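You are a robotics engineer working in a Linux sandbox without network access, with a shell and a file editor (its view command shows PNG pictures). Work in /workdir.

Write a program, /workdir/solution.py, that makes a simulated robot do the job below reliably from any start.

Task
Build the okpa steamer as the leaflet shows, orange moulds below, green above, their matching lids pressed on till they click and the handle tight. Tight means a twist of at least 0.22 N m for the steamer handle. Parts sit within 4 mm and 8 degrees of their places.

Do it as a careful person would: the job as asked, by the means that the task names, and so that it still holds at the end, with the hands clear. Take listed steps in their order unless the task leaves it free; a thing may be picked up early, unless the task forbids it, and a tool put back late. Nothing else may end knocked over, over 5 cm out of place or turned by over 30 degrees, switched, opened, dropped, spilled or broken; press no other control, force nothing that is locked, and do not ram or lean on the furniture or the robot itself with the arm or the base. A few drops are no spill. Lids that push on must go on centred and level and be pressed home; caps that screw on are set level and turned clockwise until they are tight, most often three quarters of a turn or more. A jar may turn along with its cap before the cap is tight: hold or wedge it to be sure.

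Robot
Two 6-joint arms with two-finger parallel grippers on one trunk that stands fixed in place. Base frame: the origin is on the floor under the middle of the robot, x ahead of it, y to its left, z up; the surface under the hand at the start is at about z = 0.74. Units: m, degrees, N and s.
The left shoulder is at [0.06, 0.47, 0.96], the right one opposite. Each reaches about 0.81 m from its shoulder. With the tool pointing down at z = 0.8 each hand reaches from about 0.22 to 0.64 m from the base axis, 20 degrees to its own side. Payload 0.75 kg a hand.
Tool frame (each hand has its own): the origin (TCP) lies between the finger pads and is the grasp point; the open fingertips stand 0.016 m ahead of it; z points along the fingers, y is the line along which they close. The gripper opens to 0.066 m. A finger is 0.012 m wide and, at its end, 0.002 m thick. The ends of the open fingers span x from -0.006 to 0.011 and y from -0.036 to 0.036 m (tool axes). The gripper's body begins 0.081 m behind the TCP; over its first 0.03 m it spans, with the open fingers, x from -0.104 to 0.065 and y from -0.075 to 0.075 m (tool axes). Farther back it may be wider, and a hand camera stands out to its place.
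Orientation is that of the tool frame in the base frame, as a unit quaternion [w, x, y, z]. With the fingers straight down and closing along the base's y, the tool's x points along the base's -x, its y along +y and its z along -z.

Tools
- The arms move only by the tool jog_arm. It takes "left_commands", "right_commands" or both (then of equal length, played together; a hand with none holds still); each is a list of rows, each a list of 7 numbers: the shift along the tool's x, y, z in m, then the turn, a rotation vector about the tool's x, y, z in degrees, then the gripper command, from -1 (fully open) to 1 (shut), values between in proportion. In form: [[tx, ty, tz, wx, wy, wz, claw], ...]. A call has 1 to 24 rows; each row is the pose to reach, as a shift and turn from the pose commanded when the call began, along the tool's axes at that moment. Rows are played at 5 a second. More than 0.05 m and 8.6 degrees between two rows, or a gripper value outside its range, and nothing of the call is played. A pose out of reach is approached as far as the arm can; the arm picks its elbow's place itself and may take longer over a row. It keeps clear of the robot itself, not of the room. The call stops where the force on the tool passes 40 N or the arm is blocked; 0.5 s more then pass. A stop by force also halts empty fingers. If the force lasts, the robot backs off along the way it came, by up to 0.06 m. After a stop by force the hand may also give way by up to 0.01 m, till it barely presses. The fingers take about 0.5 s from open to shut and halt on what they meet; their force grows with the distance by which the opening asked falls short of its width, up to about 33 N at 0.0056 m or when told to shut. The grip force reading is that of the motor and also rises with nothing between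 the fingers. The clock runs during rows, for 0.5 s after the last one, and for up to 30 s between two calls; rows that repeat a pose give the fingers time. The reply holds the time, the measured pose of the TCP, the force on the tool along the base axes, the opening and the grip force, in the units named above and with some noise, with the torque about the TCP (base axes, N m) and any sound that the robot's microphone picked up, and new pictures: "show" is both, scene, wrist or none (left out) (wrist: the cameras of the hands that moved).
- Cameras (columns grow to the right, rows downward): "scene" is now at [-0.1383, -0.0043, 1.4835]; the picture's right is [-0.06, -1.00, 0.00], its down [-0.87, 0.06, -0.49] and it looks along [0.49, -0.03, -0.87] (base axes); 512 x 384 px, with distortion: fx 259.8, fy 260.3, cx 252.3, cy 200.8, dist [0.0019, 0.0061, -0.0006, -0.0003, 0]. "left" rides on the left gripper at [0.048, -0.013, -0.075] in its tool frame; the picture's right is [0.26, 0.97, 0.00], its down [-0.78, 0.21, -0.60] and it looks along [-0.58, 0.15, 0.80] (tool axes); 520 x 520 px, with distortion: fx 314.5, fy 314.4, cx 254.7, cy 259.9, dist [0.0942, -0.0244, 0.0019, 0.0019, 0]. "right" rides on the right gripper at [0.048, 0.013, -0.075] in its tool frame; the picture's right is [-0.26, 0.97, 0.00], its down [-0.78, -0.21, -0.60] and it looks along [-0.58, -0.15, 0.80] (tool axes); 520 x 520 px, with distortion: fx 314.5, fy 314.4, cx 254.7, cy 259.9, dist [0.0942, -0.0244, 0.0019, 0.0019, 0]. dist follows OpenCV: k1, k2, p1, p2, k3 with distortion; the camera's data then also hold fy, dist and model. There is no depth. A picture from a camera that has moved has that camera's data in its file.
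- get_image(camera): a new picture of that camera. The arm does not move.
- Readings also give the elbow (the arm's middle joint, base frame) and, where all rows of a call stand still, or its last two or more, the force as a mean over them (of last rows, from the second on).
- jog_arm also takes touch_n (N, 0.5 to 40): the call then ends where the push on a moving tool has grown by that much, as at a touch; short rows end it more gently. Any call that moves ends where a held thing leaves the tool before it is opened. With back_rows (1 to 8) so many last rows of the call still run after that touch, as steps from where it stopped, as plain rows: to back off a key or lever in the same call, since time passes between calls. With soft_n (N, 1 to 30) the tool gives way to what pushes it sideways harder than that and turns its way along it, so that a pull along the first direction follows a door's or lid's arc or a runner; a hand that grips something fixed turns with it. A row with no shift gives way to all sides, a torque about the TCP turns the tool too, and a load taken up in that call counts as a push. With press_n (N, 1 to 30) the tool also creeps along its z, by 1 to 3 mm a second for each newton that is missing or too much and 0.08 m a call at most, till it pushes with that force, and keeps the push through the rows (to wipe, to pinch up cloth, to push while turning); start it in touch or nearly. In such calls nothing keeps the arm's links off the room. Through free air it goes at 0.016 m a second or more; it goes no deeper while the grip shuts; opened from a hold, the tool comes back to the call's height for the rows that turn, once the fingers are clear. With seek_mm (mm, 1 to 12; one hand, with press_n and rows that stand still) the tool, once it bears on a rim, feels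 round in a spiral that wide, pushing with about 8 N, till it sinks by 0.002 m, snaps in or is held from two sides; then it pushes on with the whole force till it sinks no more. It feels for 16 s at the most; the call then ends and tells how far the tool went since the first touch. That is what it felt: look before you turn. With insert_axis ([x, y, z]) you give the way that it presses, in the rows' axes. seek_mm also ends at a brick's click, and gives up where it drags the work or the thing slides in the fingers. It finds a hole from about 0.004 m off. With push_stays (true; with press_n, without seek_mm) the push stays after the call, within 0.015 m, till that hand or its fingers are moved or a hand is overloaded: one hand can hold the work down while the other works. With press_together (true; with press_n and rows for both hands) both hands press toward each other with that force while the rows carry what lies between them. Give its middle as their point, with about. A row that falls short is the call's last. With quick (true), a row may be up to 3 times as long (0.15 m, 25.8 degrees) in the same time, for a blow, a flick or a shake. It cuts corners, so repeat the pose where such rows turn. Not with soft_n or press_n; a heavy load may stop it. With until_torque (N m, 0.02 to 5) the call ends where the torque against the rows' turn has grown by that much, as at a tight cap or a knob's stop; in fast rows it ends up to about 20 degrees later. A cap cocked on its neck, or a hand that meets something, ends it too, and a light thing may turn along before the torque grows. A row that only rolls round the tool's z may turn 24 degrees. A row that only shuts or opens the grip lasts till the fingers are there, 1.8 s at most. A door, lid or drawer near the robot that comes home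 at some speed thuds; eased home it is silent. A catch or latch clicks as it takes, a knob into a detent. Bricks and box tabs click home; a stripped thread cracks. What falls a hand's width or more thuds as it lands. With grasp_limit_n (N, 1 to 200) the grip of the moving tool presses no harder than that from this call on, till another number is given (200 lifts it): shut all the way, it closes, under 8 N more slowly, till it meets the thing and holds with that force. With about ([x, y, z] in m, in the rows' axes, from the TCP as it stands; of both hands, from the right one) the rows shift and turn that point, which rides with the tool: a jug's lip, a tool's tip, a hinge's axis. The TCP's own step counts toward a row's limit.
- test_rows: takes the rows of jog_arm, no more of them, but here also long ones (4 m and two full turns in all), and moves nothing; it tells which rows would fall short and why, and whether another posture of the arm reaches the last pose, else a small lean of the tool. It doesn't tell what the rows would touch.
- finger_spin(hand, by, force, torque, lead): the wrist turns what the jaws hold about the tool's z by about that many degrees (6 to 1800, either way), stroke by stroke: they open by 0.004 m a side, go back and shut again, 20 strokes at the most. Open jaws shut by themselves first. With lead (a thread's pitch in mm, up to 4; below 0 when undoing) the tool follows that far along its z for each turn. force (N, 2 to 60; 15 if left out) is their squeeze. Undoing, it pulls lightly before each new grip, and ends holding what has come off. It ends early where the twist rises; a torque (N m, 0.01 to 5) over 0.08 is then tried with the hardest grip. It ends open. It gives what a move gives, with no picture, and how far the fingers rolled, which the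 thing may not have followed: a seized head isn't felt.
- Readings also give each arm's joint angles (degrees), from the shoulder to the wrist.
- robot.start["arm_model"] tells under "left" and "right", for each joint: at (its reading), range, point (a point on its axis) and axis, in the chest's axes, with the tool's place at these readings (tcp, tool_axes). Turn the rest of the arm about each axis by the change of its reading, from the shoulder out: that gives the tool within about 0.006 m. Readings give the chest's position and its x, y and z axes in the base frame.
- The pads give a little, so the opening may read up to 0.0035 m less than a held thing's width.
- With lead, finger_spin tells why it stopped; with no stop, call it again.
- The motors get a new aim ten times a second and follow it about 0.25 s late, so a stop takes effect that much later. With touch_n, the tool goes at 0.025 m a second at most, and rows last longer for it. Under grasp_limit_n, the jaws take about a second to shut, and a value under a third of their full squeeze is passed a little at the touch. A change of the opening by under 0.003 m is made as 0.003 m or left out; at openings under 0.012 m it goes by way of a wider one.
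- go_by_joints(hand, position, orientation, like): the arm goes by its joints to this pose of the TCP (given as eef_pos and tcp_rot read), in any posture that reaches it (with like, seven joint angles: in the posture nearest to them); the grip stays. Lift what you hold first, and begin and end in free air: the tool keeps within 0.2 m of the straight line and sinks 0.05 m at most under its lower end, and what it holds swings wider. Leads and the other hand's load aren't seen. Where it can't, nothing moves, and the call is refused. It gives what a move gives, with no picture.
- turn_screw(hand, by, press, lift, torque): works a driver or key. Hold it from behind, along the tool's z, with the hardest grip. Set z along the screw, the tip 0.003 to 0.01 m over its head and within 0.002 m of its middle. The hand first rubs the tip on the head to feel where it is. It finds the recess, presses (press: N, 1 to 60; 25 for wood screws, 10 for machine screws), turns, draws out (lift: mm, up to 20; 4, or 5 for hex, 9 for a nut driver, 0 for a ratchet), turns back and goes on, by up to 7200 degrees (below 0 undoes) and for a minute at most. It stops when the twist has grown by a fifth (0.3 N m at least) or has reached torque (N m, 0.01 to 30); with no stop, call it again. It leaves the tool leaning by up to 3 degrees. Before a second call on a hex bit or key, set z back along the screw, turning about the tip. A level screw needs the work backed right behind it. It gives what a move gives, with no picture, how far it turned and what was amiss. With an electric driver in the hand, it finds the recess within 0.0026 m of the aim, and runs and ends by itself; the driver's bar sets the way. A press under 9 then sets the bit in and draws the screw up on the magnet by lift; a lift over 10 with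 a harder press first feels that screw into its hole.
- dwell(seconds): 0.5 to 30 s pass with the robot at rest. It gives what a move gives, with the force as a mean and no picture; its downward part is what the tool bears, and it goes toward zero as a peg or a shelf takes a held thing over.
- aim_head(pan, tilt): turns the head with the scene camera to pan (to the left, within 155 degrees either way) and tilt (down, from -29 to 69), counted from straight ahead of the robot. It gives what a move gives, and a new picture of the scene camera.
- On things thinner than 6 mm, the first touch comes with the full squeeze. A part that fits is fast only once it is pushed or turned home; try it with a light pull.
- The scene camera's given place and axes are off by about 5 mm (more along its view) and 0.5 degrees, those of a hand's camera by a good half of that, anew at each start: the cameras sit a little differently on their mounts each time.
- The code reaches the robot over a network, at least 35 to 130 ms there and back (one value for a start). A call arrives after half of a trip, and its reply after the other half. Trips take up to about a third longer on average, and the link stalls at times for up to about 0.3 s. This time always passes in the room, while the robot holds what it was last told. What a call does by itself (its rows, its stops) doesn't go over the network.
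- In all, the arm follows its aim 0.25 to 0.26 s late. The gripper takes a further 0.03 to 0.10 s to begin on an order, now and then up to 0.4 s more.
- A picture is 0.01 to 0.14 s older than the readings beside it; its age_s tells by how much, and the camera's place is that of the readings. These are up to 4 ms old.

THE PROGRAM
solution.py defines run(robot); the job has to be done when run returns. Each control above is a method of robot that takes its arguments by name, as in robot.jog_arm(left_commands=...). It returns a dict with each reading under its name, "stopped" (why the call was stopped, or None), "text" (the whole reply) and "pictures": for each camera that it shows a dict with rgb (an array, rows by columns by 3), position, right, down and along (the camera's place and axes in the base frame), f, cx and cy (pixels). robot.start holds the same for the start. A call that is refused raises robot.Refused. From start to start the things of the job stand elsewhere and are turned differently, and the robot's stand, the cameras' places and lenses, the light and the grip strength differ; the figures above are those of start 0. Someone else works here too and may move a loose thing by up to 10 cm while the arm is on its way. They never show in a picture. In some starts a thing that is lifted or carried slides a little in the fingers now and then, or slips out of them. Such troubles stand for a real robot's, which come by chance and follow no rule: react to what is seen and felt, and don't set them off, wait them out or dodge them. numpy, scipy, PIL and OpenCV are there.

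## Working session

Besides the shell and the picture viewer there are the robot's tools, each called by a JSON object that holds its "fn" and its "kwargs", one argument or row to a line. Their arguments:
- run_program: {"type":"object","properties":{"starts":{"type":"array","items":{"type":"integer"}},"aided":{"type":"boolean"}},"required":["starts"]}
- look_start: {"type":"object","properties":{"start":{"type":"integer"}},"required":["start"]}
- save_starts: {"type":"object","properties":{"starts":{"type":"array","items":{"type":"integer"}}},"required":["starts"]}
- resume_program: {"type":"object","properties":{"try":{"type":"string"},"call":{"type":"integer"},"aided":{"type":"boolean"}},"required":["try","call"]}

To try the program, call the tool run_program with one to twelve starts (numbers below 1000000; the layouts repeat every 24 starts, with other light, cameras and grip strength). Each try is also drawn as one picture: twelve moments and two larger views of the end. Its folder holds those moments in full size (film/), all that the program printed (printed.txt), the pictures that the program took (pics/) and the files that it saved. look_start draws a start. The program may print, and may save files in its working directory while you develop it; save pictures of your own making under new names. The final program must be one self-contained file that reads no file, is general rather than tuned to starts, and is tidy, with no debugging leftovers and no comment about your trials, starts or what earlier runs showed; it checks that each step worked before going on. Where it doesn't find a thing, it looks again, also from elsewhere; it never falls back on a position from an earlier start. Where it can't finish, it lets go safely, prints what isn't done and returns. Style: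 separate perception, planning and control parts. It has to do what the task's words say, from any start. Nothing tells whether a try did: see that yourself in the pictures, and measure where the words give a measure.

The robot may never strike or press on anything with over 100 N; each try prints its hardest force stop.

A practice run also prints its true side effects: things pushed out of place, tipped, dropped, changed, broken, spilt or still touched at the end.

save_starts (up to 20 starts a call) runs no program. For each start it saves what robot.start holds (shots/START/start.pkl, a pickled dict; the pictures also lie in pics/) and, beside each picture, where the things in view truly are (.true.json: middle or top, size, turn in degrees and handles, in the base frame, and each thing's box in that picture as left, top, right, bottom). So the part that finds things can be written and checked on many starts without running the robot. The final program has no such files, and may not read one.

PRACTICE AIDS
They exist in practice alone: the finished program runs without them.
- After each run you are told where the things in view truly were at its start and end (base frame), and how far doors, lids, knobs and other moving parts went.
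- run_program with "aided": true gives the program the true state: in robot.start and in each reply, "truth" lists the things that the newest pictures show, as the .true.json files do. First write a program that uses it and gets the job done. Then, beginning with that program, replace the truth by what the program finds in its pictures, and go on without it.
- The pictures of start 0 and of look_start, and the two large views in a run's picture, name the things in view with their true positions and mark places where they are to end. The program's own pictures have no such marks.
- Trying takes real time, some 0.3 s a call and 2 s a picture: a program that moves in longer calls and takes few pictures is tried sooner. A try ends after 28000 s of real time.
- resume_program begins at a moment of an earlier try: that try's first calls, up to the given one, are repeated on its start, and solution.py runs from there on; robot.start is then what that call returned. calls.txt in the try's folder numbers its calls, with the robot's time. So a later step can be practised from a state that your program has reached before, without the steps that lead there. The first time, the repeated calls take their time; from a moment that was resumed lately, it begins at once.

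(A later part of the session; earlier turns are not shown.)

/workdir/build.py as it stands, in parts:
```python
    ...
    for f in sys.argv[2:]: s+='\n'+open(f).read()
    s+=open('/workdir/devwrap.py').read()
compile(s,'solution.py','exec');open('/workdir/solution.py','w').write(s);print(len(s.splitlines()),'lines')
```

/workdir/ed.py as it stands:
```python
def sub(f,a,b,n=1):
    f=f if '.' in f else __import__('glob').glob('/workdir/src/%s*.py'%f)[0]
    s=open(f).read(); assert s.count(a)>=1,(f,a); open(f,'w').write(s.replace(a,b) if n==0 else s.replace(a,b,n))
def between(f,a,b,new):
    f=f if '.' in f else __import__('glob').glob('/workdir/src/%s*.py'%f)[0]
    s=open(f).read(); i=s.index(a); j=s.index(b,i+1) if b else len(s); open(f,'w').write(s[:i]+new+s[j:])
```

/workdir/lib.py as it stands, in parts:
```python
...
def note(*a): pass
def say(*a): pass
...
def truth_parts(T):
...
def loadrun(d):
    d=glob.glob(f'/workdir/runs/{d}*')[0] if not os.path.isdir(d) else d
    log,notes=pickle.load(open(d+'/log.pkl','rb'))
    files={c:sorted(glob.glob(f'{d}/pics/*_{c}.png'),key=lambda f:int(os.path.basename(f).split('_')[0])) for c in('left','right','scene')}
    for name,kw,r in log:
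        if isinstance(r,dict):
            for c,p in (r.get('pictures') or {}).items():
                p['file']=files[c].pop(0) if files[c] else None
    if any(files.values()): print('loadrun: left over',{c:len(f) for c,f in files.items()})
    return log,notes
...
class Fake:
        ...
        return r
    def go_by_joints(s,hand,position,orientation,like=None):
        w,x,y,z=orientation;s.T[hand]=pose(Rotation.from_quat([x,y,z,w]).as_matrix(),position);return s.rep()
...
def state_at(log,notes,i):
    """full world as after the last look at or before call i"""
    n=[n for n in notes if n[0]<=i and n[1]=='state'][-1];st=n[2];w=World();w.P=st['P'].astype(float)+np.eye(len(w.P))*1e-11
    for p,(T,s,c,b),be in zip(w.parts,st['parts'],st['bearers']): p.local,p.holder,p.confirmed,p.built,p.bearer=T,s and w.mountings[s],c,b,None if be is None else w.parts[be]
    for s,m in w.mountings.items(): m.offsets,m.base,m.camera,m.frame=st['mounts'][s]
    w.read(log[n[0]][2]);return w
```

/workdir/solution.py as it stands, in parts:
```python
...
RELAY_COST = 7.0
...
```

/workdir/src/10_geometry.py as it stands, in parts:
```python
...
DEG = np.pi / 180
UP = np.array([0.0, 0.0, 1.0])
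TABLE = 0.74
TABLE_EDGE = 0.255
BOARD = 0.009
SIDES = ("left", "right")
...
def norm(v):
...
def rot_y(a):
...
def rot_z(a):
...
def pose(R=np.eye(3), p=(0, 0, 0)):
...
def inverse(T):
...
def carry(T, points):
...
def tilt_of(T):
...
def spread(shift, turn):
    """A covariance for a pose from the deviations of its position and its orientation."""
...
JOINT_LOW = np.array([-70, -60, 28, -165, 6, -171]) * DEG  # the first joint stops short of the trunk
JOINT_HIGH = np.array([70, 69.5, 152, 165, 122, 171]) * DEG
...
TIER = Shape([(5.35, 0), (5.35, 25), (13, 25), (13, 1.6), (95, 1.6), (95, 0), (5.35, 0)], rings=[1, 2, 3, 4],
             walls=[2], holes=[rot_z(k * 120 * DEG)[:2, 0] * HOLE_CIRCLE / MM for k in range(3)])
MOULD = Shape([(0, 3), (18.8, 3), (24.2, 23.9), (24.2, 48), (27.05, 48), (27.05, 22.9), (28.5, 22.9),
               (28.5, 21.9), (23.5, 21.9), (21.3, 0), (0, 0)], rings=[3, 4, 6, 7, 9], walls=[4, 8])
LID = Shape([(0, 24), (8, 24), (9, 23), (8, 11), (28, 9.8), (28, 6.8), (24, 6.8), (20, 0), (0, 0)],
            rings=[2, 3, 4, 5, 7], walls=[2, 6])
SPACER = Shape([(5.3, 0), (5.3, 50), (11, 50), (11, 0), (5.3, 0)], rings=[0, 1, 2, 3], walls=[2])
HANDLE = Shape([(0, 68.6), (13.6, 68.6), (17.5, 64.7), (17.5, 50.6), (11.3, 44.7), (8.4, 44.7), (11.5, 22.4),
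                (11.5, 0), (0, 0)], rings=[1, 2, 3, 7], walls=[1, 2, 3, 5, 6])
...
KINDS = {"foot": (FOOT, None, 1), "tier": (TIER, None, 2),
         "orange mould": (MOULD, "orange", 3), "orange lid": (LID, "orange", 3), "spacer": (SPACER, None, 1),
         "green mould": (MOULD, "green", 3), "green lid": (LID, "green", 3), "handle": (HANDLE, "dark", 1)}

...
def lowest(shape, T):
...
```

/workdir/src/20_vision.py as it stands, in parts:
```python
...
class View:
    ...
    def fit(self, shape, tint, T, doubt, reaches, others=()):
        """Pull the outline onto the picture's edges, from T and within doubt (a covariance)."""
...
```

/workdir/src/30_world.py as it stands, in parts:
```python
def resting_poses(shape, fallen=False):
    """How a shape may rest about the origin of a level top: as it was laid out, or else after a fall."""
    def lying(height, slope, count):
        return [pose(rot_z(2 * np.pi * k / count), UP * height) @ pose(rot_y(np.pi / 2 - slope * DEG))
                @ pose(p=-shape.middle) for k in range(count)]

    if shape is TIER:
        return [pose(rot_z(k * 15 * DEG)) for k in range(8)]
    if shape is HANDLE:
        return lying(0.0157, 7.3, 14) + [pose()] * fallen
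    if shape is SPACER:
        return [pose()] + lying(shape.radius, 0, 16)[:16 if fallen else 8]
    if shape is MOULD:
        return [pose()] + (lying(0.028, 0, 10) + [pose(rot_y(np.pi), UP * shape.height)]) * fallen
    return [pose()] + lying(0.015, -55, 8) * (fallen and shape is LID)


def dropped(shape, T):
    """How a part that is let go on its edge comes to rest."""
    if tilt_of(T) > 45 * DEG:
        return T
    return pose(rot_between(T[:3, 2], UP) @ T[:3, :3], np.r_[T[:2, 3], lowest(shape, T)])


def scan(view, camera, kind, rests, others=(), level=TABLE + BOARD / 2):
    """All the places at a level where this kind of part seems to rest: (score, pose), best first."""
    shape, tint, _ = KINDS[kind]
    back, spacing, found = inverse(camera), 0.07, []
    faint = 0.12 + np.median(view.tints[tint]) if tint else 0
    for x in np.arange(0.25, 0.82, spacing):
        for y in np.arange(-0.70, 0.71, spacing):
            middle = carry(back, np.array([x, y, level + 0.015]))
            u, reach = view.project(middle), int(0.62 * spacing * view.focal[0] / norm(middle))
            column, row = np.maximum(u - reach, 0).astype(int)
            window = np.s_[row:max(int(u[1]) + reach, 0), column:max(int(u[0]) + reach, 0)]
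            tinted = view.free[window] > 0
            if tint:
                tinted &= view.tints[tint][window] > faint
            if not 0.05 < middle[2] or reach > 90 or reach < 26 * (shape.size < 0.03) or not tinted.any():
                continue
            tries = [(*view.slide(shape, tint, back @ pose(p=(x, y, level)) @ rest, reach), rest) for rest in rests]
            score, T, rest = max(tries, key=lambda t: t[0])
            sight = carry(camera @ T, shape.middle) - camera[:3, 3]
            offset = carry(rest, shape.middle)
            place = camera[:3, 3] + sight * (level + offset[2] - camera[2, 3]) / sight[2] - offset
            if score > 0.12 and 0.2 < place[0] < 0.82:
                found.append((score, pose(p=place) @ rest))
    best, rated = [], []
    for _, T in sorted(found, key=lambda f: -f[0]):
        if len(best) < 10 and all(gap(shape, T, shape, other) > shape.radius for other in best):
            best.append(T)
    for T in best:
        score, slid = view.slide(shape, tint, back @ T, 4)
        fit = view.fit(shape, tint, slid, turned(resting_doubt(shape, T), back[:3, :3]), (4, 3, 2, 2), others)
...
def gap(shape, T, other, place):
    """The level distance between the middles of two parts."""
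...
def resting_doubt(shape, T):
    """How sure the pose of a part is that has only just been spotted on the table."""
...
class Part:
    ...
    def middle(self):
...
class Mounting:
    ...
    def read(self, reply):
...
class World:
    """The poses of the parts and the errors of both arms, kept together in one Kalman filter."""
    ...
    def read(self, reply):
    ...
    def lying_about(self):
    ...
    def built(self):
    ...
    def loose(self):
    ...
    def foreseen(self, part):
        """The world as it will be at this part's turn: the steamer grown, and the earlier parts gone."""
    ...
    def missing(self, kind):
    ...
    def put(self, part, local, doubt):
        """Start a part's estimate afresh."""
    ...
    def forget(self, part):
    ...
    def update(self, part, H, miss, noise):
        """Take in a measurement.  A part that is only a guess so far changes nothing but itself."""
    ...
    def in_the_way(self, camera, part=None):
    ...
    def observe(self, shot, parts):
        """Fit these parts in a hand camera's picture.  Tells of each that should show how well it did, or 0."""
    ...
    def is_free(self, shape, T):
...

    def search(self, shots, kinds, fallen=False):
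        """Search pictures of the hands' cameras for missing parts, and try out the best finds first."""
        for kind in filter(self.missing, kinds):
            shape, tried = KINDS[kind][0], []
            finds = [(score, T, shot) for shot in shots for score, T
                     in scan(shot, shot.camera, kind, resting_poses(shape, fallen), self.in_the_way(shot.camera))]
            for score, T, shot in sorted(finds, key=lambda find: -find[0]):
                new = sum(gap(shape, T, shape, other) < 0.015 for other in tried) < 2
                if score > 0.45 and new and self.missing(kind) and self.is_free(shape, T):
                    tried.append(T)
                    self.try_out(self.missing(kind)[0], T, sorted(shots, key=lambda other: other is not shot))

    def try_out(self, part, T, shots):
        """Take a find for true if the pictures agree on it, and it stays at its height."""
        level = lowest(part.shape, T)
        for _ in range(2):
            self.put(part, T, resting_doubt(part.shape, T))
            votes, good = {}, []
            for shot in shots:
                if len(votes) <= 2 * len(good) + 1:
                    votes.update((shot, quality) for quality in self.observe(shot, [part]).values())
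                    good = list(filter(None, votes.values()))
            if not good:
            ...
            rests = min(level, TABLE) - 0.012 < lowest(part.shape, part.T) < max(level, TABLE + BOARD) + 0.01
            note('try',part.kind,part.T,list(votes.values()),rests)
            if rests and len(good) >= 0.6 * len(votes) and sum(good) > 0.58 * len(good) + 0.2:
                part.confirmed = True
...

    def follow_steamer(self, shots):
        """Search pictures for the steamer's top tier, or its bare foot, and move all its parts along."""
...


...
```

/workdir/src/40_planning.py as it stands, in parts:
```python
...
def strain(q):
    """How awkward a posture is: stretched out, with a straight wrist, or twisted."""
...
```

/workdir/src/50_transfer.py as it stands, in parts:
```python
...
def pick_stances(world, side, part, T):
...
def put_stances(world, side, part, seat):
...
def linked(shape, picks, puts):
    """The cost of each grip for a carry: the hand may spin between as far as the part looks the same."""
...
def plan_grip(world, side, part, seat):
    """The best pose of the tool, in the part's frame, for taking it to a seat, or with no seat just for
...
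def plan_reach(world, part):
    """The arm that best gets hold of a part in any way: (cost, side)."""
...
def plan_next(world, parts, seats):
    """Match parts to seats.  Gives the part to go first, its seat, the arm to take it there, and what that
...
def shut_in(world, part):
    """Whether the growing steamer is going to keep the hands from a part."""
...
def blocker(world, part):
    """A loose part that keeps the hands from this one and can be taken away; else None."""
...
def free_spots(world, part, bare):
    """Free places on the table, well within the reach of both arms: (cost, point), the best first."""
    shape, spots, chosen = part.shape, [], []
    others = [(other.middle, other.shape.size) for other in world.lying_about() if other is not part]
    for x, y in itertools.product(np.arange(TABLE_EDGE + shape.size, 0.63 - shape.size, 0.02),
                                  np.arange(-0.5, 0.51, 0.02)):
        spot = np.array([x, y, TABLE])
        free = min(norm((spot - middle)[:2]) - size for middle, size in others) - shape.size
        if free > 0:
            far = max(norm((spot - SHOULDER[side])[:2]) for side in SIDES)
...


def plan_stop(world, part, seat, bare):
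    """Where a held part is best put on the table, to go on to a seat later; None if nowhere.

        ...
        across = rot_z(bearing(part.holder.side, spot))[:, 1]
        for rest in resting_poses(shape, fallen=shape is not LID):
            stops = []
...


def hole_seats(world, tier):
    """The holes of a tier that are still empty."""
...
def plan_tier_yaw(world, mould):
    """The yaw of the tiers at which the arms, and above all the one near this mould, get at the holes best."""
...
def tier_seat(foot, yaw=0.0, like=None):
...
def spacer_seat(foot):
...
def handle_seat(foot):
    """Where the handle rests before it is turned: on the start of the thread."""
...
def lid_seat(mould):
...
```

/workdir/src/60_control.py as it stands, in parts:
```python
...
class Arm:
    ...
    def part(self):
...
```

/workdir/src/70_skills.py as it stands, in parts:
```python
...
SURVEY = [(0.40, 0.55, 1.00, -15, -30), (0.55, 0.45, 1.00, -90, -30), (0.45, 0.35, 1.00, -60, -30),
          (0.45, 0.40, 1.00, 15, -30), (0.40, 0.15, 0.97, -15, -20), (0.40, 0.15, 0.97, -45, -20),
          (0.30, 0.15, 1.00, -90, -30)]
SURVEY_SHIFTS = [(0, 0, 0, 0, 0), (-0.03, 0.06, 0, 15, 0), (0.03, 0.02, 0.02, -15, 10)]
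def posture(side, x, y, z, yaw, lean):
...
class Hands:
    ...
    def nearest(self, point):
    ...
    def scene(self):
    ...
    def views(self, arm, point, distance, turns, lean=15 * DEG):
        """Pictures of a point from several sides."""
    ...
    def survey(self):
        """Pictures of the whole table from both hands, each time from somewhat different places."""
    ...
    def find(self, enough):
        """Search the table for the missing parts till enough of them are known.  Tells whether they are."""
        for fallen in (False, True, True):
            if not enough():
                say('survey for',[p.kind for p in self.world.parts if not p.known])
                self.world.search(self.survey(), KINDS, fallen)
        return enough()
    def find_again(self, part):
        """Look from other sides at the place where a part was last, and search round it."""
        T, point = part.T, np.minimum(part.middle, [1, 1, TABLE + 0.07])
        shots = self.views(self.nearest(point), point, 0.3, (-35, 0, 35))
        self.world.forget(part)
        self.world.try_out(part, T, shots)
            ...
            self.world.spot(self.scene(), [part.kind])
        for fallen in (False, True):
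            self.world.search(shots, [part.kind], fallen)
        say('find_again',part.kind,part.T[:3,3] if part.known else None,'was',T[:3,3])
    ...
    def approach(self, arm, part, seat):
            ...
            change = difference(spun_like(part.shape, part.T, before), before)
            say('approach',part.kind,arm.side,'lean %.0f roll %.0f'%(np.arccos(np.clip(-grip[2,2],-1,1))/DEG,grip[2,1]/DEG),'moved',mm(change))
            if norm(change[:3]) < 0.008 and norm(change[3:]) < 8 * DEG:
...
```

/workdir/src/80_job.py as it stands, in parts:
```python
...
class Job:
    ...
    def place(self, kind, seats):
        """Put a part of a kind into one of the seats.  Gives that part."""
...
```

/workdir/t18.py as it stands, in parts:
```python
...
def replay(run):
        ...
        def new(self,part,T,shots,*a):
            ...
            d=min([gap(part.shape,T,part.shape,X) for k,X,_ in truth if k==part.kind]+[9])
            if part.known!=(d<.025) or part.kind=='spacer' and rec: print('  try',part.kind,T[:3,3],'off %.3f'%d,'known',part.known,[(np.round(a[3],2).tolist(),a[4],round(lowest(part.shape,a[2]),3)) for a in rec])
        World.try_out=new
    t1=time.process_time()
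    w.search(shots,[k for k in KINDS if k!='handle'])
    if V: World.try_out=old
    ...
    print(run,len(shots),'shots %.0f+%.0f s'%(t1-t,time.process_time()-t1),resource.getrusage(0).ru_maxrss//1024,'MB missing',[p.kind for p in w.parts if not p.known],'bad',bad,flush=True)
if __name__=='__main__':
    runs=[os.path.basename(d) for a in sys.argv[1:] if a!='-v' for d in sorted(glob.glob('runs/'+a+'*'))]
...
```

```bash
cd /workdir; export OMP_NUM_THREADS=1 OPENBLAS_NUM_THREADS=1; python - <<'E'
from ed import *
between('30','    if shape is TIER:\n        return [pose(rot_z(k','def dropped','''    if shape is HANDLE:
        return [pose()] if fallen else lying(0.0157, 7.3, 14)
    if not fallen:
        return [pose(rot_z(k * 15 * DEG)) for k in range(8 if shape is TIER else 1)]
    if shape is SPACER:
        return lying(shape.radius, 0, 14)
    if shape is MOULD:
        return lying(0.028, 0, 10) + [pose(rot_y(np.pi), UP * shape.height)]
    return lying(0.015, -55, 8) if shape is LID else []


''')
sub('30','if score > 0.12 and 0.2 < place[0] < 0.82:','if score > 0.12 and TABLE_EDGE < place[0] + offset[0] < 0.8:')
sub('30','for x in np.arange(0.25, 0.82, spacing):','for x in np.arange(0.28, 0.8, spacing):')
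between('30','    def search(self','    def try_out','''    def finds(self, shots, kind, rests):
        """Where a kind of part seems to be: clear finds at once, and the doubtful ones last, best first."""
        doubtful = []
        for shot in shots if rests else ():
            for score, T in scan(shot, shot.camera, kind, rests, self.in_the_way(shot.camera)):
                if score > 0.65:
                    yield T, shot
                elif score > 0.45:
                    doubtful.append((score, T, shot))
        yield from (find[1:] for find in sorted(doubtful, key=lambda find: -find[0]))

    def search(self, shots, kinds):
        """Search pictures of the hands' cameras for missing parts: as they were laid out, and then fallen."""
        for fallen, kind in itertools.product((False, True), kinds):
            shape, tried = KINDS[kind][0], []
            for T, shot in self.finds(shots, kind, resting_poses(shape, fallen)) if self.missing(kind) else ():
                if self.is_free(shape, T) and sum(gap(shape, T, shape, other) < 0.015 for other in tried) < 2:
                    tried.append(T)
                    self.try_out(self.missing(kind)[0], T, sorted(shots, key=lambda other: other is not shot))
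                if not self.missing(kind):
                    break

''')
sub('30','''        level = lowest(part.shape, T)
''','''        level, margin = lowest(part.shape, T), 0.15 if part.tint in ("orange", "green") else 0.42
''')
sub('30','''            note('try',part.kind,part.T,list(votes.values()),rests)
            if rests and len(good) >= 0.6 * len(votes) and sum(good) > 0.58 * len(good) + 0.2:''','''            agreed = len(good) >= 0.6 * len(votes) and sum(good) > self.GOOD_FIT * len(good) + margin
            note('try',part.kind,part.T,list(votes.values()),rests)
            if agreed and rests and part.middle[0] > TABLE_EDGE + 0.01:''')
sub('70','''        for fallen in (False, True, True):
            if not enough():''','''        for _ in SURVEY_SHIFTS:
            if not enough():''')
sub('70','self.world.search(self.survey(), KINDS, fallen)','self.world.search(self.survey(), KINDS)')
sub('70','''        for fallen in (False, True):
            self.world.search(shots, [part.kind], fallen)''','''        self.world.search(shots, [part.kind])''')
sub('50','for rest in resting_poses(shape, fallen=shape is not LID):','for rest in resting_poses(shape) + resting_poses(shape, fallen=True) * (shape in (MOULD, SPACER)):')
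s=open('t18.py').read().replace("[k for k in KINDS if k!='handle']","KINDS").replace(" or part.kind=='spacer' and rec"," and part.kind!='handle' and (part.known or d<.025) or part.kind=='handle'")
open('t18.py','w').write(s)
E
timeout 570 python t18.py -v 019_start170 019_start172 019_start173 019_start175 010_start98 010_start103 010_start104 010_start107 010_start100 019_start177 > tmp/o.txt 2>&1; cut -c1-200 tmp/o.txt
```

```text
  try handle [ 0.4  -0.45  0.75] off 9.000 known False [([0.73, 0.0, 0.0, 0.74, 0.0, 0.0], True, 0.731), ([0.76, 0.71, 0.0, 0.0, 0.0, 0.0], True, 0.728)]
019_start172 18 shots 9+104 s 204 MB missing ['handle'] bad []
019_start173 18 shots 8+27 s 212 MB missing [] bad []
019_start175 18 shots 9+25 s 212 MB missing [] bad []
019_start170 18 shots 10+183 s 192 MB missing [] bad []
010_start103 20 shots 11+46 s 199 MB missing [] bad []
  try orange mould [0.31 0.32 0.74] off 0.002 known False [([0.63], True, 0.739), ([0.65], True, 0.74)]
  try orange mould [0.32 0.32 0.79] off 0.001 known False [([0.64], True, 0.746), ([0.64], True, 0.748)]
010_start104 20 shots 9+99 s 199 MB missing ['orange mould'] bad []
  try spacer [0.36 0.12 0.75] off 0.010 known False [([0.67, 0.0], True, 0.74), ([0.67, 0.0], True, 0.74)]
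010_start98 20 shots 10+181 s 212 MB missing ['spacer'] bad []
  try green mould [ 0.44 -0.4   0.75] off 0.008 known False []
010_start107 20 shots 9+56 s 199 MB missing ['green mould'] bad []
019_start177 18 shots 10+30 s 199 MB missing [] bad []
  try handle [ 0.4  -0.44  0.75] off 9.000 known True [([0.74, 0.82, 0.73], True, 0.739)]
010_start100 20 shots 8+93 s 212 MB missing [] bad []
```

```bash
cd /workdir; export OMP_NUM_THREADS=1 OPENBLAS_NUM_THREADS=1; python - <<'E'
from ed import *
between('30','    def search(self','    def follow_steamer','''    def search(self, shots, kinds):
        """Search pictures of the hands' cameras for missing parts: as they were laid out, and then fallen.

        Gives the finds that were not borne out but deserve a closer look, best first: (kind, point).
        """
        leads = []
        for fallen, kind in itertools.product((False, True), kinds):
            shape, tried = KINDS[kind][0], []
            for T, shot in self.finds(shots, kind, resting_poses(shape, fallen)) if self.missing(kind) else ():
                if self.is_free(shape, T) and sum(gap(shape, T, shape, other) < 0.015 for other in tried) < 2:
                    tried.append(T)
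                    support = self.try_out(self.missing(kind)[0], T, sorted(shots, key=lambda other: other is not shot))
                    if not self.missing(kind):
                        break
                    if support and all(norm(carry(T, shape.middle) - point) > 0.05 for _, _, point in leads):
                        leads.append((support, kind, carry(T, shape.middle)))
        return [lead[1:] for lead in sorted(leads, key=lambda lead: -lead[0]) if self.missing(lead[1])]

    def try_out(self, part, T, shots):
        """Take a find for true if the pictures agree on it, and it stays at its height.  Gives its best fit."""
        level, margin = lowest(part.shape, T), 0.15 if part.tint in ("orange", "green") else 0.42
        for _ in range(2):
            self.put(part, T, resting_doubt(part.shape, T))
            votes, good = {}, []
            for shot in shots:
                if len(votes) <= 2 * len(good) + 1:
                    votes.update((shot, quality) for quality in self.observe(shot, [part]).values())
                    good = list(filter(None, votes.values()))
            rests = min(level, TABLE) - 0.012 < lowest(part.shape, part.T) < max(level, TABLE + BOARD) + 0.01
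            agreed = len(good) >= 0.6 * len(votes) and sum(good) > self.GOOD_FIT * len(good) + margin
            note('try',part.kind,part.T,list(votes.values()),rests)
            part.confirmed = agreed and rests and part.middle[0] > TABLE_EDGE + 0.01
            if part.confirmed or not good:
                break
            T, shots = part.T, sorted(shots, key=lambda shot: -votes.get(shot, 0))
        if not part.confirmed:
            self.forget(part)
        return max(good, default=0)

''')
between('70','        for _ in SURVEY_SHIFTS:','        T, point = part.T, np.min','''        for _ in SURVEY_SHIFTS:
            if not enough():
                say('survey for',[p.kind for p in self.world.parts if not p.known])
                for kind, point in self.world.search(self.survey(), KINDS)[:5]:
                    if self.world.missing(kind):
                        self.world.search(self.close_views(point), [kind])
                        say('lead',kind,point,len(self.world.missing(kind)))
        return enough()

    def close_views(self, point):
        return self.views(self.nearest(point), point, 0.28, (-35, 0, 35))

    def find_again(self, part):
        """Look from other sides at the place where a part was last, and search round it."""
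''')
sub('70','''        T, point = part.T, np.minimum(part.middle, [1, 1, TABLE + 0.07])
        shots = self.views(self.nearest(point), point, 0.3, (-35, 0, 35))
''','''        T, shots = part.T, self.close_views(np.minimum(part.middle, [1, 1, TABLE + 0.07]))
''')
E
cat > t10.py <<'E'
# plan the whole job on the true layouts (level poses; surveyed poses where a run exists)
from lib import *
from multiprocessing import Pool
def truth_world(st):
    runs=sorted(d for d in glob.glob('runs/0[12][0-9]_start*') if int(d.split('start')[1])%24==st and int(d[5:8])>=19)
    for d in runs[::-1]:
        log,notes=pickle.load(open(d+'/log.pkl','rb'));ns=[n[0] for n in notes if n[1]=='state']
        if ns and log[1][0]=='go_by_joints':
            w=state_at(log,notes,ns[0]);w.foot.built=True;return w
    w=World();d=json.load(open(glob.glob(f'shots/{st}/pics/*scene.true.json')[0]));tr=d if isinstance(d,list) else d.get('things',d)
    for k,T,tilt in truth_parts(tr):
        p=w.missing(k)[0];w.put(p,T,spread(.001,.01))
    w.foot.built=True
    return w
def job(st):
    w=truth_world(st);t0=time.process_time();o=['%d foot %s'%(st,w.foot.T[:2,3])]
    K=lambda k:[p for p in w.loose() if p.kind==k]
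    yaw=plan_tier_yaw(w,K('orange mould')[0])
    def relay(part,seat=None):
        c,side=plan_reach(w,part);o.append('(relay %s %s %s %.1f'%(part.kind,part.T[:2,3],side[0],c))
        if np.isinf(c):
            b=blocker(w,part);o.append('BLOCKED by %s)'%(b and b.kind))
            if b: relay(b);relay(part,seat)
            return
        g=plan_grip(w,side,part,None);part.local,part.holder=inverse(g),w.mountings[side];o.append('lean %.0f roll %.0f'%(np.arccos(np.clip(-g[2,2],-1,1))/DEG,g[2,1]/DEG))
        stop=plan_stop(w,part,seat or handle_seat(w.foot),lambda p,r:True)
        o.append('-> %s tilt %.0f)'%(stop.T[:2,3],tilt_of(stop.T)/DEG) if stop else 'NO STOP)');part.holder=None;part.local=dropped(part.shape,stop.T)
    def room():
        for p in w.loose():
            if p.shape is not TIER and shut_in(w,p): relay(p)
    def do(kind,seats):
        seats=list(seats);done=[];o.append('|'+kind[0]+kind.split()[-1][0])
        while seats and K(kind):
            part,seat,side,c=plan_next(w,K(kind),seats)
            o.append('%s%.1f'%(side[0],c))
            if c>RELAY_COST:
                relay(part,seat);part,seat,side,c=plan_next(w,[part],seats);o.append('%s%.1f'%(side[0],c))
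            part.local=seat.T;part.built=True;part.bearer=seat.bearer;seats.remove(seat);done.append(part)
        return done
    room();t1,=do('tier',[tier_seat(w.foot,yaw)])
    ms=do('orange mould',hole_seats(w,t1));do('orange lid',[lid_seat(m) for m in ms])
    do('spacer',[spacer_seat(w.foot)]);room()
    t2,=do('tier',[tier_seat(w.foot,like=t1)])
    ms=do('green mould',hole_seats(w,t2));ls=do('green lid',[lid_seat(m) for m in ms])
    o.append('align %.1f'%min(plan_reach(w,l)[0] for l in ls))
    do('handle',[handle_seat(w.foot)])
    print(' '.join(o),'t %.0f'%(time.process_time()-t0),flush=True)
if __name__=='__main__':
    Pool(2).map(job,[int(a) for a in sys.argv[1:]],1)
E
python - <<'E'
from lib import *
for sh in SURVEY_SHIFTS:
    for v in SURVEY:
        q=posture('right',*np.add(v,sh)); 
        if q is None or (q<JOINT_LOW).any() or (q>JOINT_HIGH).any() or strain(q)>3: print(sh,v,None if q is None else q/DEG,strain(q))
E
timeout 560 python t10.py $(seq 0 23) 2>&1 | sed 's/  */ /g'
```

```text
1 foot [0.52 0.1 ] |tt l0.8 |om l0.0 l0.7 l0.5 |ol l0.1 r1.3 l1.4 |ss l0.1 |tt r3.9 |gm l0.0 l0.1 l1.1 |gl l0.1 r0.7 l1.6 align 0.6 |hh l1.8 t 62
0 foot [ 0.46 -0.05] |tt l1.0 |om l0.6 r0.7 l0.7 |ol r0.0 r0.1 r1.6 |ss l0.8 |tt r0.2 |gm r0.0 l0.2 l0.2 |gl l0.1 r0.2 r1.3 align 0.6 |hh l0.7 t 77
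2 foot [0.52 0.01] (relay green mould [ 0.67 -0.07] r 1.1 lean 50 roll -0 -> [ 0.27 -0.27] tilt 90) |tt r0.9 |om l0.0 r0.1 l0.5 |ol l0.7 r0.7 r1.0 |ss l0.5 |tt l0.9 |gm r0.1 l0.1 r0.3 |gl r0.1 r0.9 r1.4 align 1.1 |hh t 71
3 foot [0.51 0.07] |tt l0.8 |om l0.0 l0.6 l0.5 |ol l0.5 r1.0 r1.9 |ss l0.8 |tt r1.6 |gm l0.0 l0.1 r0.3 |gl l0.7 r0.8 r1.8 align 0.6 |hh l0.1 t 64
4 foot [0.56 0.06] |tt l1.0 |om l0.1 r0.7 l1.3 |ol l0.3 r1.2 |ss l0.7 |tt r1.7 |gm l0.0 r0.7 l0.3 |gl r0.2 r2.2 align 0.7 |hh l1.0 t 48
5 foot [0.5 0.03] |tt l0.8 |om l0.1 r0.0 |ol r0.3 r1.2 |ss l0.1 |tt r0.8 |gm l0.0 r0.1 l0.4 |gl l0.1 r0.2 r2.5 align 0.6 |hh t 57
6 foot [ 0.47 -0.01] |tt l1.1 |om l0.1 l2.1 l1.4 |ol l0.1 r0.3 r1.0 |ss l0.2 |tt r0.8 |gm l0.0 r0.0 r0.2 |gl r0.1 r0.3 r5.0 align 0.6 |hh r0.1 t 75
7 foot [0.51 0.01] |tt r0.8 |om l0.0 r0.1 l0.1 |ol l0.1 r0.4 r1.0 |ss l0.1 |tt l0.8 |gm r0.1 r1.6 r3.9 |gl r0.7 r0.8 r2.4 align 1.0 |hh l1.0 t 67
9 foot [0.51 0.01] |tt r0.8 |om l0.3 l0.4 r1.8 |ol l0.5 r0.4 r0.9 |ss l0.7 |tt l0.9 |gm r0.1 l0.9 l2.3 |gl r0.4 r0.9 r1.2 align 1.2 |hh r0.5 t 65
8 foot [0.53 0.14] |tt l0.9 |om l0.0 l0.3 l0.4 |ol l0.3 l0.8 r1.8 |ss l0.1 |tt linf (relay tier [ 0.59 -0.28] r 0.0 lean 15 roll -0 -> [ 0.43 -0.14] tilt 0) l1.4 |gm l0.1 l0.1 r4.0 |gl l0.0 r1.3 linf (relay green lid [ 0.4 -0.27] r 0.0 lean 0 roll -0 -> [0.29 0. ] tilt 0) l0.1 align 0.3 |hh l0.1 t 104
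10 foot [0.51 0.05] |tt l1.1 |om l0.1 l1.1 l0.7 |ol l0.1 l0.3 r0.6 |ss l0.1 |tt r1.3 |gm l0.0 r0.1 l0.8 |gl r0.2 r1.5 linf (relay green lid [ 0.68 -0.11] l inf BLOCKED by None) linf align 0.6 |hh l0.3 t 66
11 foot [0.56 0.02] |tt l1.1 |om l0.8 l1.0 linf (relay orange mould [0.31 0.42] l 0.1 lean 25 roll 0 -> [0.29 0.12] tilt 0) r0.6 |ol r1.1 r1.1 linf (relay orange lid [ 0.44 -0.4 ] r 0.0 lean 0 roll 0 -> [ 0.29 -0.14] tilt 0) l0.1 |ss l0.9 |tt r2.0 |gm l0.1 l0.2 r1.1 |gl r1.0 r0.7 linf (relay green lid [ 0.7 -0.16] r 0.9 lean 62 roll 0 -> [ 0.41 -0.06] tilt 8) l0.2 align 1.0 |hh l0.4 t 92
12 foot [0.46 0.06] |tt l0.7 |om l0.0 l0.2 l1.1 |ol l0.0 r0.1 l0.0 |ss l0.2 |tt r1.2 |gm l0.1 r0.5 r1.6 |gl l0.1 r0.1 r3.1 align 0.3 |hh t 70
13 foot [0.49 0.02] |tt l0.7 |om l0.0 l1.3 l1.0 |ol r0.0 l0.1 l0.4 |ss r0.1 |tt r0.9 |gm r0.0 r1.6 r2.6 |gl r0.2 r1.0 r1.9 align 0.6 |hh t 64
14 foot [0.52 0.03] |tt l1.0 |om l0.2 l0.9 l3.0 |ol r0.1 l0.1 l0.1 |ss l1.0 |tt r1.0 |gm l0.0 r0.6 r3.3 |gl r0.1 r0.9 r2.7 align 0.6 |hh t 61
```

```bash
cd /workdir; export OMP_NUM_THREADS=1 OPENBLAS_NUM_THREADS=1; python - <<'E'
import pickle,glob,numpy as np
perm=[0,1,2,3,4,5,9,10,11,16,6,7,8,12,13,14,15];inv={o:n for n,o in enumerate(perm)}
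idx=np.r_[np.arange(36),np.concatenate([36+6*o+np.arange(6) for o in perm])]
ix=lambda i:36+6*inv[(i-36)//6]
for d in glob.glob('runs/019*'):
    log,notes=pickle.load(open(d+'/log.pkl','rb'));out=[]
    for n in notes:
        if n[1]=='state':
            s=n[2];s['P']=s['P'][np.ix_(idx,idx)];s['parts']=[s['parts'][o] for o in perm];s['bearers']=[None if s['bearers'][o] is None else inv[s['bearers'][o]] for o in perm]
        if n[1]=='look': n=(n[0],n[1],{ix(k):v for k,v in n[2].items()},n[3],[ix(k) for k in n[4]])
        out.append(n)
    pickle.dump((log,out),open(d+'/log.pkl','wb'))
E
python - <<'E'
from ed import *
sub('devwrap.py','''    for s,m in w.mountings.items(): m.offsets,m.base,m.camera,m.frame=st''','''    for p in w.built():
        if p.shape is LID: p.bearer.lid=p
    for s,m in w.mountings.items(): m.offsets,m.base,m.camera,m.frame=st''')
sub('lib.py','''    w.read(log[n[0]][2]);return w''','''    for p in w.built():
        if p.shape is LID: p.bearer.lid=p
    w.read(log[n[0]][2]);return w''')
E
timeout 570 python t10.py 2 7 8 9 10 11 15 16 17 18 19 20 21 22 23 4 2>&1 | sed 's/  */ /g'
```

```text
2 foot [0.52 0.01] (relay green lid [ 0.67 -0.07] r 2.2 lean 50 roll -0 -> [0.29 0.18] tilt 0) |tt r0.9 |om l0.0 r0.1 l0.5 |ol l0.1 l0.1 r0.2 |ss |tt l0.9 |gm l0.4 r0.7 r0.9 |gl r0.1 r0.6 l1.0 align 1.1 |hh r0.8 t 68
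7 foot [0.51 0.01] |tt r0.8 |om l0.0 r0.1 l0.1 |ol l0.0 l0.1 r5.6 (relay orange lid [ 0.67 -0.06] r 2.4 lean 51 roll 10 -> [0.29 0.12] tilt 0) r0.1 |ss l1.0 |tt l0.8 |gm l0.1 r0.9 r0.9 |gl r0.5 r0.7 r0.8 align 1.0 |hh r2.9 t 73
9 foot [0.51 0.01] |tt r0.8 |om l0.3 l0.4 r1.3 |ol l0.1 l1.9 r3.9 |ss r0.8 |tt l0.9 |gm r0.7 l0.5 r0.9 |gl r0.1 r0.8 r1.2 align 1.2 |hh r0.6 t 66
8 foot [0.53 0.14] |tt l0.9 |om l0.0 l0.0 l0.2 |ol l0.0 l0.0 l0.1 |ss l0.0 |tt linf (relay tier [ 0.59 -0.28] r 0.0 lean 15 roll -0 -> [ 0.53 -0.22] tilt 0) linf |gm l0.7 l0.6 r2.2 |gl l0.0 r2.3 linf (relay green lid [ 0.66 -0.02] r 11.2 lean 66 roll -10 -> [0.35 0. ] tilt 16) l0.1 align 0.3 |hh r3.3 t 86
10 foot [0.51 0.05] (relay handle [ 0.68 -0.11] r 8.8 lean 60 roll -20 -> [ 0.3 -0.14] tilt 83) |tt l1.1 |om l0.1 l0.7 l2.0 |ol l0.1 r0.4 l0.2 |ss l0.4 |tt r1.3 |gm l0.0 r0.6 l0.6 |gl r0.2 r1.2 r4.0 align 0.6 |hh r0.5 t 78
11 foot [0.56 0.02] |tt l1.1 |om l0.8 l1.0 linf (relay orange mould [0.31 0.42] l 0.1 lean 25 roll 0 -> [0.29 0.12] tilt 0) r0.5 |ol l0.1 l0.2 r0.8 |ss l0.2 |tt r2.0 |gm r1.2 r1.0 l2.4 |gl l0.2 r1.1 linf (relay green lid [ 0.7 -0.16] r 0.9 lean 62 roll 0 -> [0.35 0. ] tilt 8) l0.8 align 1.0 |hh r0.8 t 81
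15 foot [ 0.54 -0.04] |tt r1.0 |om r0.1 l1.2 l1.1 |ol l0.2 l0.5 r2.1 |ss r0.6 |tt l1.3 |gm r0.3 l0.5 r0.8 |gl r0.1 r0.6 r0.8 align 1.1 |hh t 54
16 foot [ 0.5 -0.03] |tt r0.5 |om r0.1 l0.9 l1.0 |ol r0.0 r0.1 l0.2 |ss r0.4 |tt l1.3 |gm r0.1 r0.9 r1.3 |gl r0.1 r0.1 r0.4 align 0.6 |hh t 59
17 foot [ 0.53 -0.15] |tt r0.1 |om r0.0 r0.5 l1.5 |ol r0.0 r0.9 r1.4 |ss l12.2 (relay spacer [0.3 0.27] l 0.0 lean 0 roll 0 -> [0.28 0. ] tilt 0) r0.0 |tt linf (relay tier [0.56 0.2 ] l 0.0 lean 15 roll 0 -> [0.35 0.04] tilt 0) r0.1 |gm r0.0 r0.0 r0.2 |gl r0.0 r0.3 r0.9 align 0.3 |hh t 76
18 foot [0.56 0.09] |tt l1.0 |om l0.0 l0.4 l0.8 |ol l0.1 l0.2 r0.3 |ss l0.4 |tt r5.4 (relay tier [ 0.58 -0.32] r 0.0 lean 0 roll 0 -> [0.35 0.04] tilt 0) l0.3 |gm r1.3 l0.8 r2.7 |gl l0.2 r1.0 linf (relay green lid [ 0.53 -0.08] r 0.1 lean 25 roll 0 -> [ 0.41 -0.06] tilt 0) l0.2 align 0.6 |hh t 77
19 foot [0.53 0. ] |tt l1.0 |om l0.5 l1.0 linf (relay orange mould [0.36 0.37] l 0.0 lean 0 roll 0 -> [0.29 0. ] tilt 0) r0.2 |ol l0.2 r0.2 l0.3 |ss l1.2 |tt r1.0 |gm r0.8 l0.8 r0.9 |gl r0.2 l0.2 r0.3 align 1.2 |hh t 74
20 foot [0.47 0.01] |tt l0.8 |om l0.0 l1.0 l1.0 |ol r0.0 l0.0 l0.7 |ss l0.4 |tt r1.0 |gm r0.0 l0.2 r1.4 |gl r0.0 r0.6 r2.1 align 0.6 |hh t 70
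21 foot [ 0.51 -0.02] |tt r0.8 |om r0.1 l0.3 l1.0 |ol l0.1 l0.1 linf (relay orange lid [0.34 0.22] l 0.0 lean 0 roll 0 -> [0.29 0. ] tilt 0) r0.1 |ss l1.1 |tt l1.1 |gm r0.2 r1.0 l0.9 |gl r0.1 r0.2 l0.2 align 0.8 |hh t 78
22 foot [0.47 0.13] |tt l0.6 |om l0.0 l0.0 l0.1 |ol l0.0 l0.1 l0.0 |ss l0.5 |tt r2.0 |gm l0.0 l1.1 r1.3 |gl l0.2 r0.4 l0.6 align 0.3 |hh t 71
4 foot [0.56 0.06] |tt l1.0 |om l0.1 r0.7 l0.3 |ol l0.1 l0.2 l1.3 |ss l1.0 |tt r1.7 |gm l0.6 r1.1 |gl l0.1 r0.2 align 0.7 |hh t 42
23 foot [0.51 0.03] |tt l1.0 |om l0.0 r0.1 l0.7 |ol l0.1 l0.1 l1.2 |ss l0.9 |tt r1.2 |gm r0.5 r1.5 r3.3 |gl r0.1 l0.4 r2.2 align 0.6 |hh t 60
```

```bash
cd /workdir; export OMP_NUM_THREADS=1 OPENBLAS_NUM_THREADS=1; python - <<'E'
from ed import *
sub('50','''    others = [(other.middle, other.shape.size) for other in world.lying_about() if other is not part]
''','''    others = np.vstack([carry(other.T, other.shape.surface) for other in world.lying_about() if other is not part])
''')
sub('50','''        free = min(norm((spot - middle)[:2]) - size for middle, size in others) - shape.size
        if free > 0:''','''        free = np.hypot(*(others - spot).T[:2]).min() - shape.size
        if free > 0.006:''')
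E
python - <<'E'
from t10 import *
w=truth_world(8)
print([(p.kind,np.round(p.middle[:2],2).tolist()) for p in w.loose()])
for p in w.loose():
    if p.tint=='orange' or p.kind=='spacer': w.forget(p)
t1,t2=sorted([p for p in w.loose() if p.shape is TIER],key=lambda p:-p.T[1,3])
s=tier_seat(w.foot,0);t1.local=s.T;t1.built=True
seat=tier_seat(w.foot,like=t1);later=w.foreseen(t2)
puts={s:put_stances(w,s,t2,seat) for s in SIDES};print({s:p.min(axis=1) for s,p in puts.items()})
for c,spot in free_spots(w,t2,lambda *a:True)[:8]:
    print(c,spot,[(s[0],round(pick_stances(later,s,t2,pose(p=spot)).min(),1),round(min(linked(TIER,pick_stances(later,s,t2,pose(p=spot)@r),puts[s]).min() for r in resting_poses(TIER)),1)) for s in SIDES])
E
```

```text
[('tier', [0.59, -0.28]), ('tier', [0.39, 0.58]), ('orange mould', [0.43, 0.29]), ('orange mould', [0.36, 0.42]), ('orange mould', [0.32, 0.32]), ('orange lid', [0.66, 0.29]), ('orange lid', [0.57, 0.32]), ('orange lid', [0.38, 0.09]), ('spacer', [0.55, 0.42]), ('green mould', [0.45, -0.08]), ('green mould', [0.37, -0.13]), ('green mould', [0.38, -0.38]), ('green lid', [0.66, -0.02]), ('green lid', [0.36, -0.03]), ('green lid', [0.4, -0.27]), ('handle', [0.3, -0.34])]
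{'left': array([2.88, 0.02, 0.07, 0.14, 0.39, 0.88, 1.03, 1.19, 0.63, 0.75]), 'right': array([inf, inf, inf, inf, inf, inf, inf, inf, inf, inf])}
4.0550690675691925 [0.35 0.28 0.74] [('l', np.float64(0.0), np.float64(0.4)), ('r', np.float64(inf), np.float64(inf))]
4.303125600649596 [0.35 0.34 0.74] [('l', np.float64(0.0), np.float64(0.5)), ('r', np.float64(inf), np.float64(inf))]
4.3307636729658014 [ 0.53 -0.2   0.74] [('l', np.float64(inf), np.float64(inf)), ('r', np.float64(0.0), np.float64(inf))]
4.413541259965403 [0.41 0.34 0.74] [('l', np.float64(0.0), np.float64(0.2)), ('r', np.float64(inf), np.float64(inf))]
4.5865989507439995 [0.35 0.4  0.74] [('l', np.float64(0.0), np.float64(0.6)), ('r', np.float64(inf), np.float64(inf))]
4.6369444950477865 [ 0.53 -0.26  0.74] [('l', np.float64(inf), np.float64(inf)), ('r', np.float64(0.0), np.float64(inf))]
4.655847538379131 [0.47 0.36 0.74] [('l', np.float64(0.0), np.float64(0.0)), ('r', np.float64(inf), np.float64(inf))]
4.690346091006186 [0.41 0.4  0.74] [('l', np.float64(0.0), np.float64(0.3)), ('r', np.float64(inf), np.float64(inf))]
```

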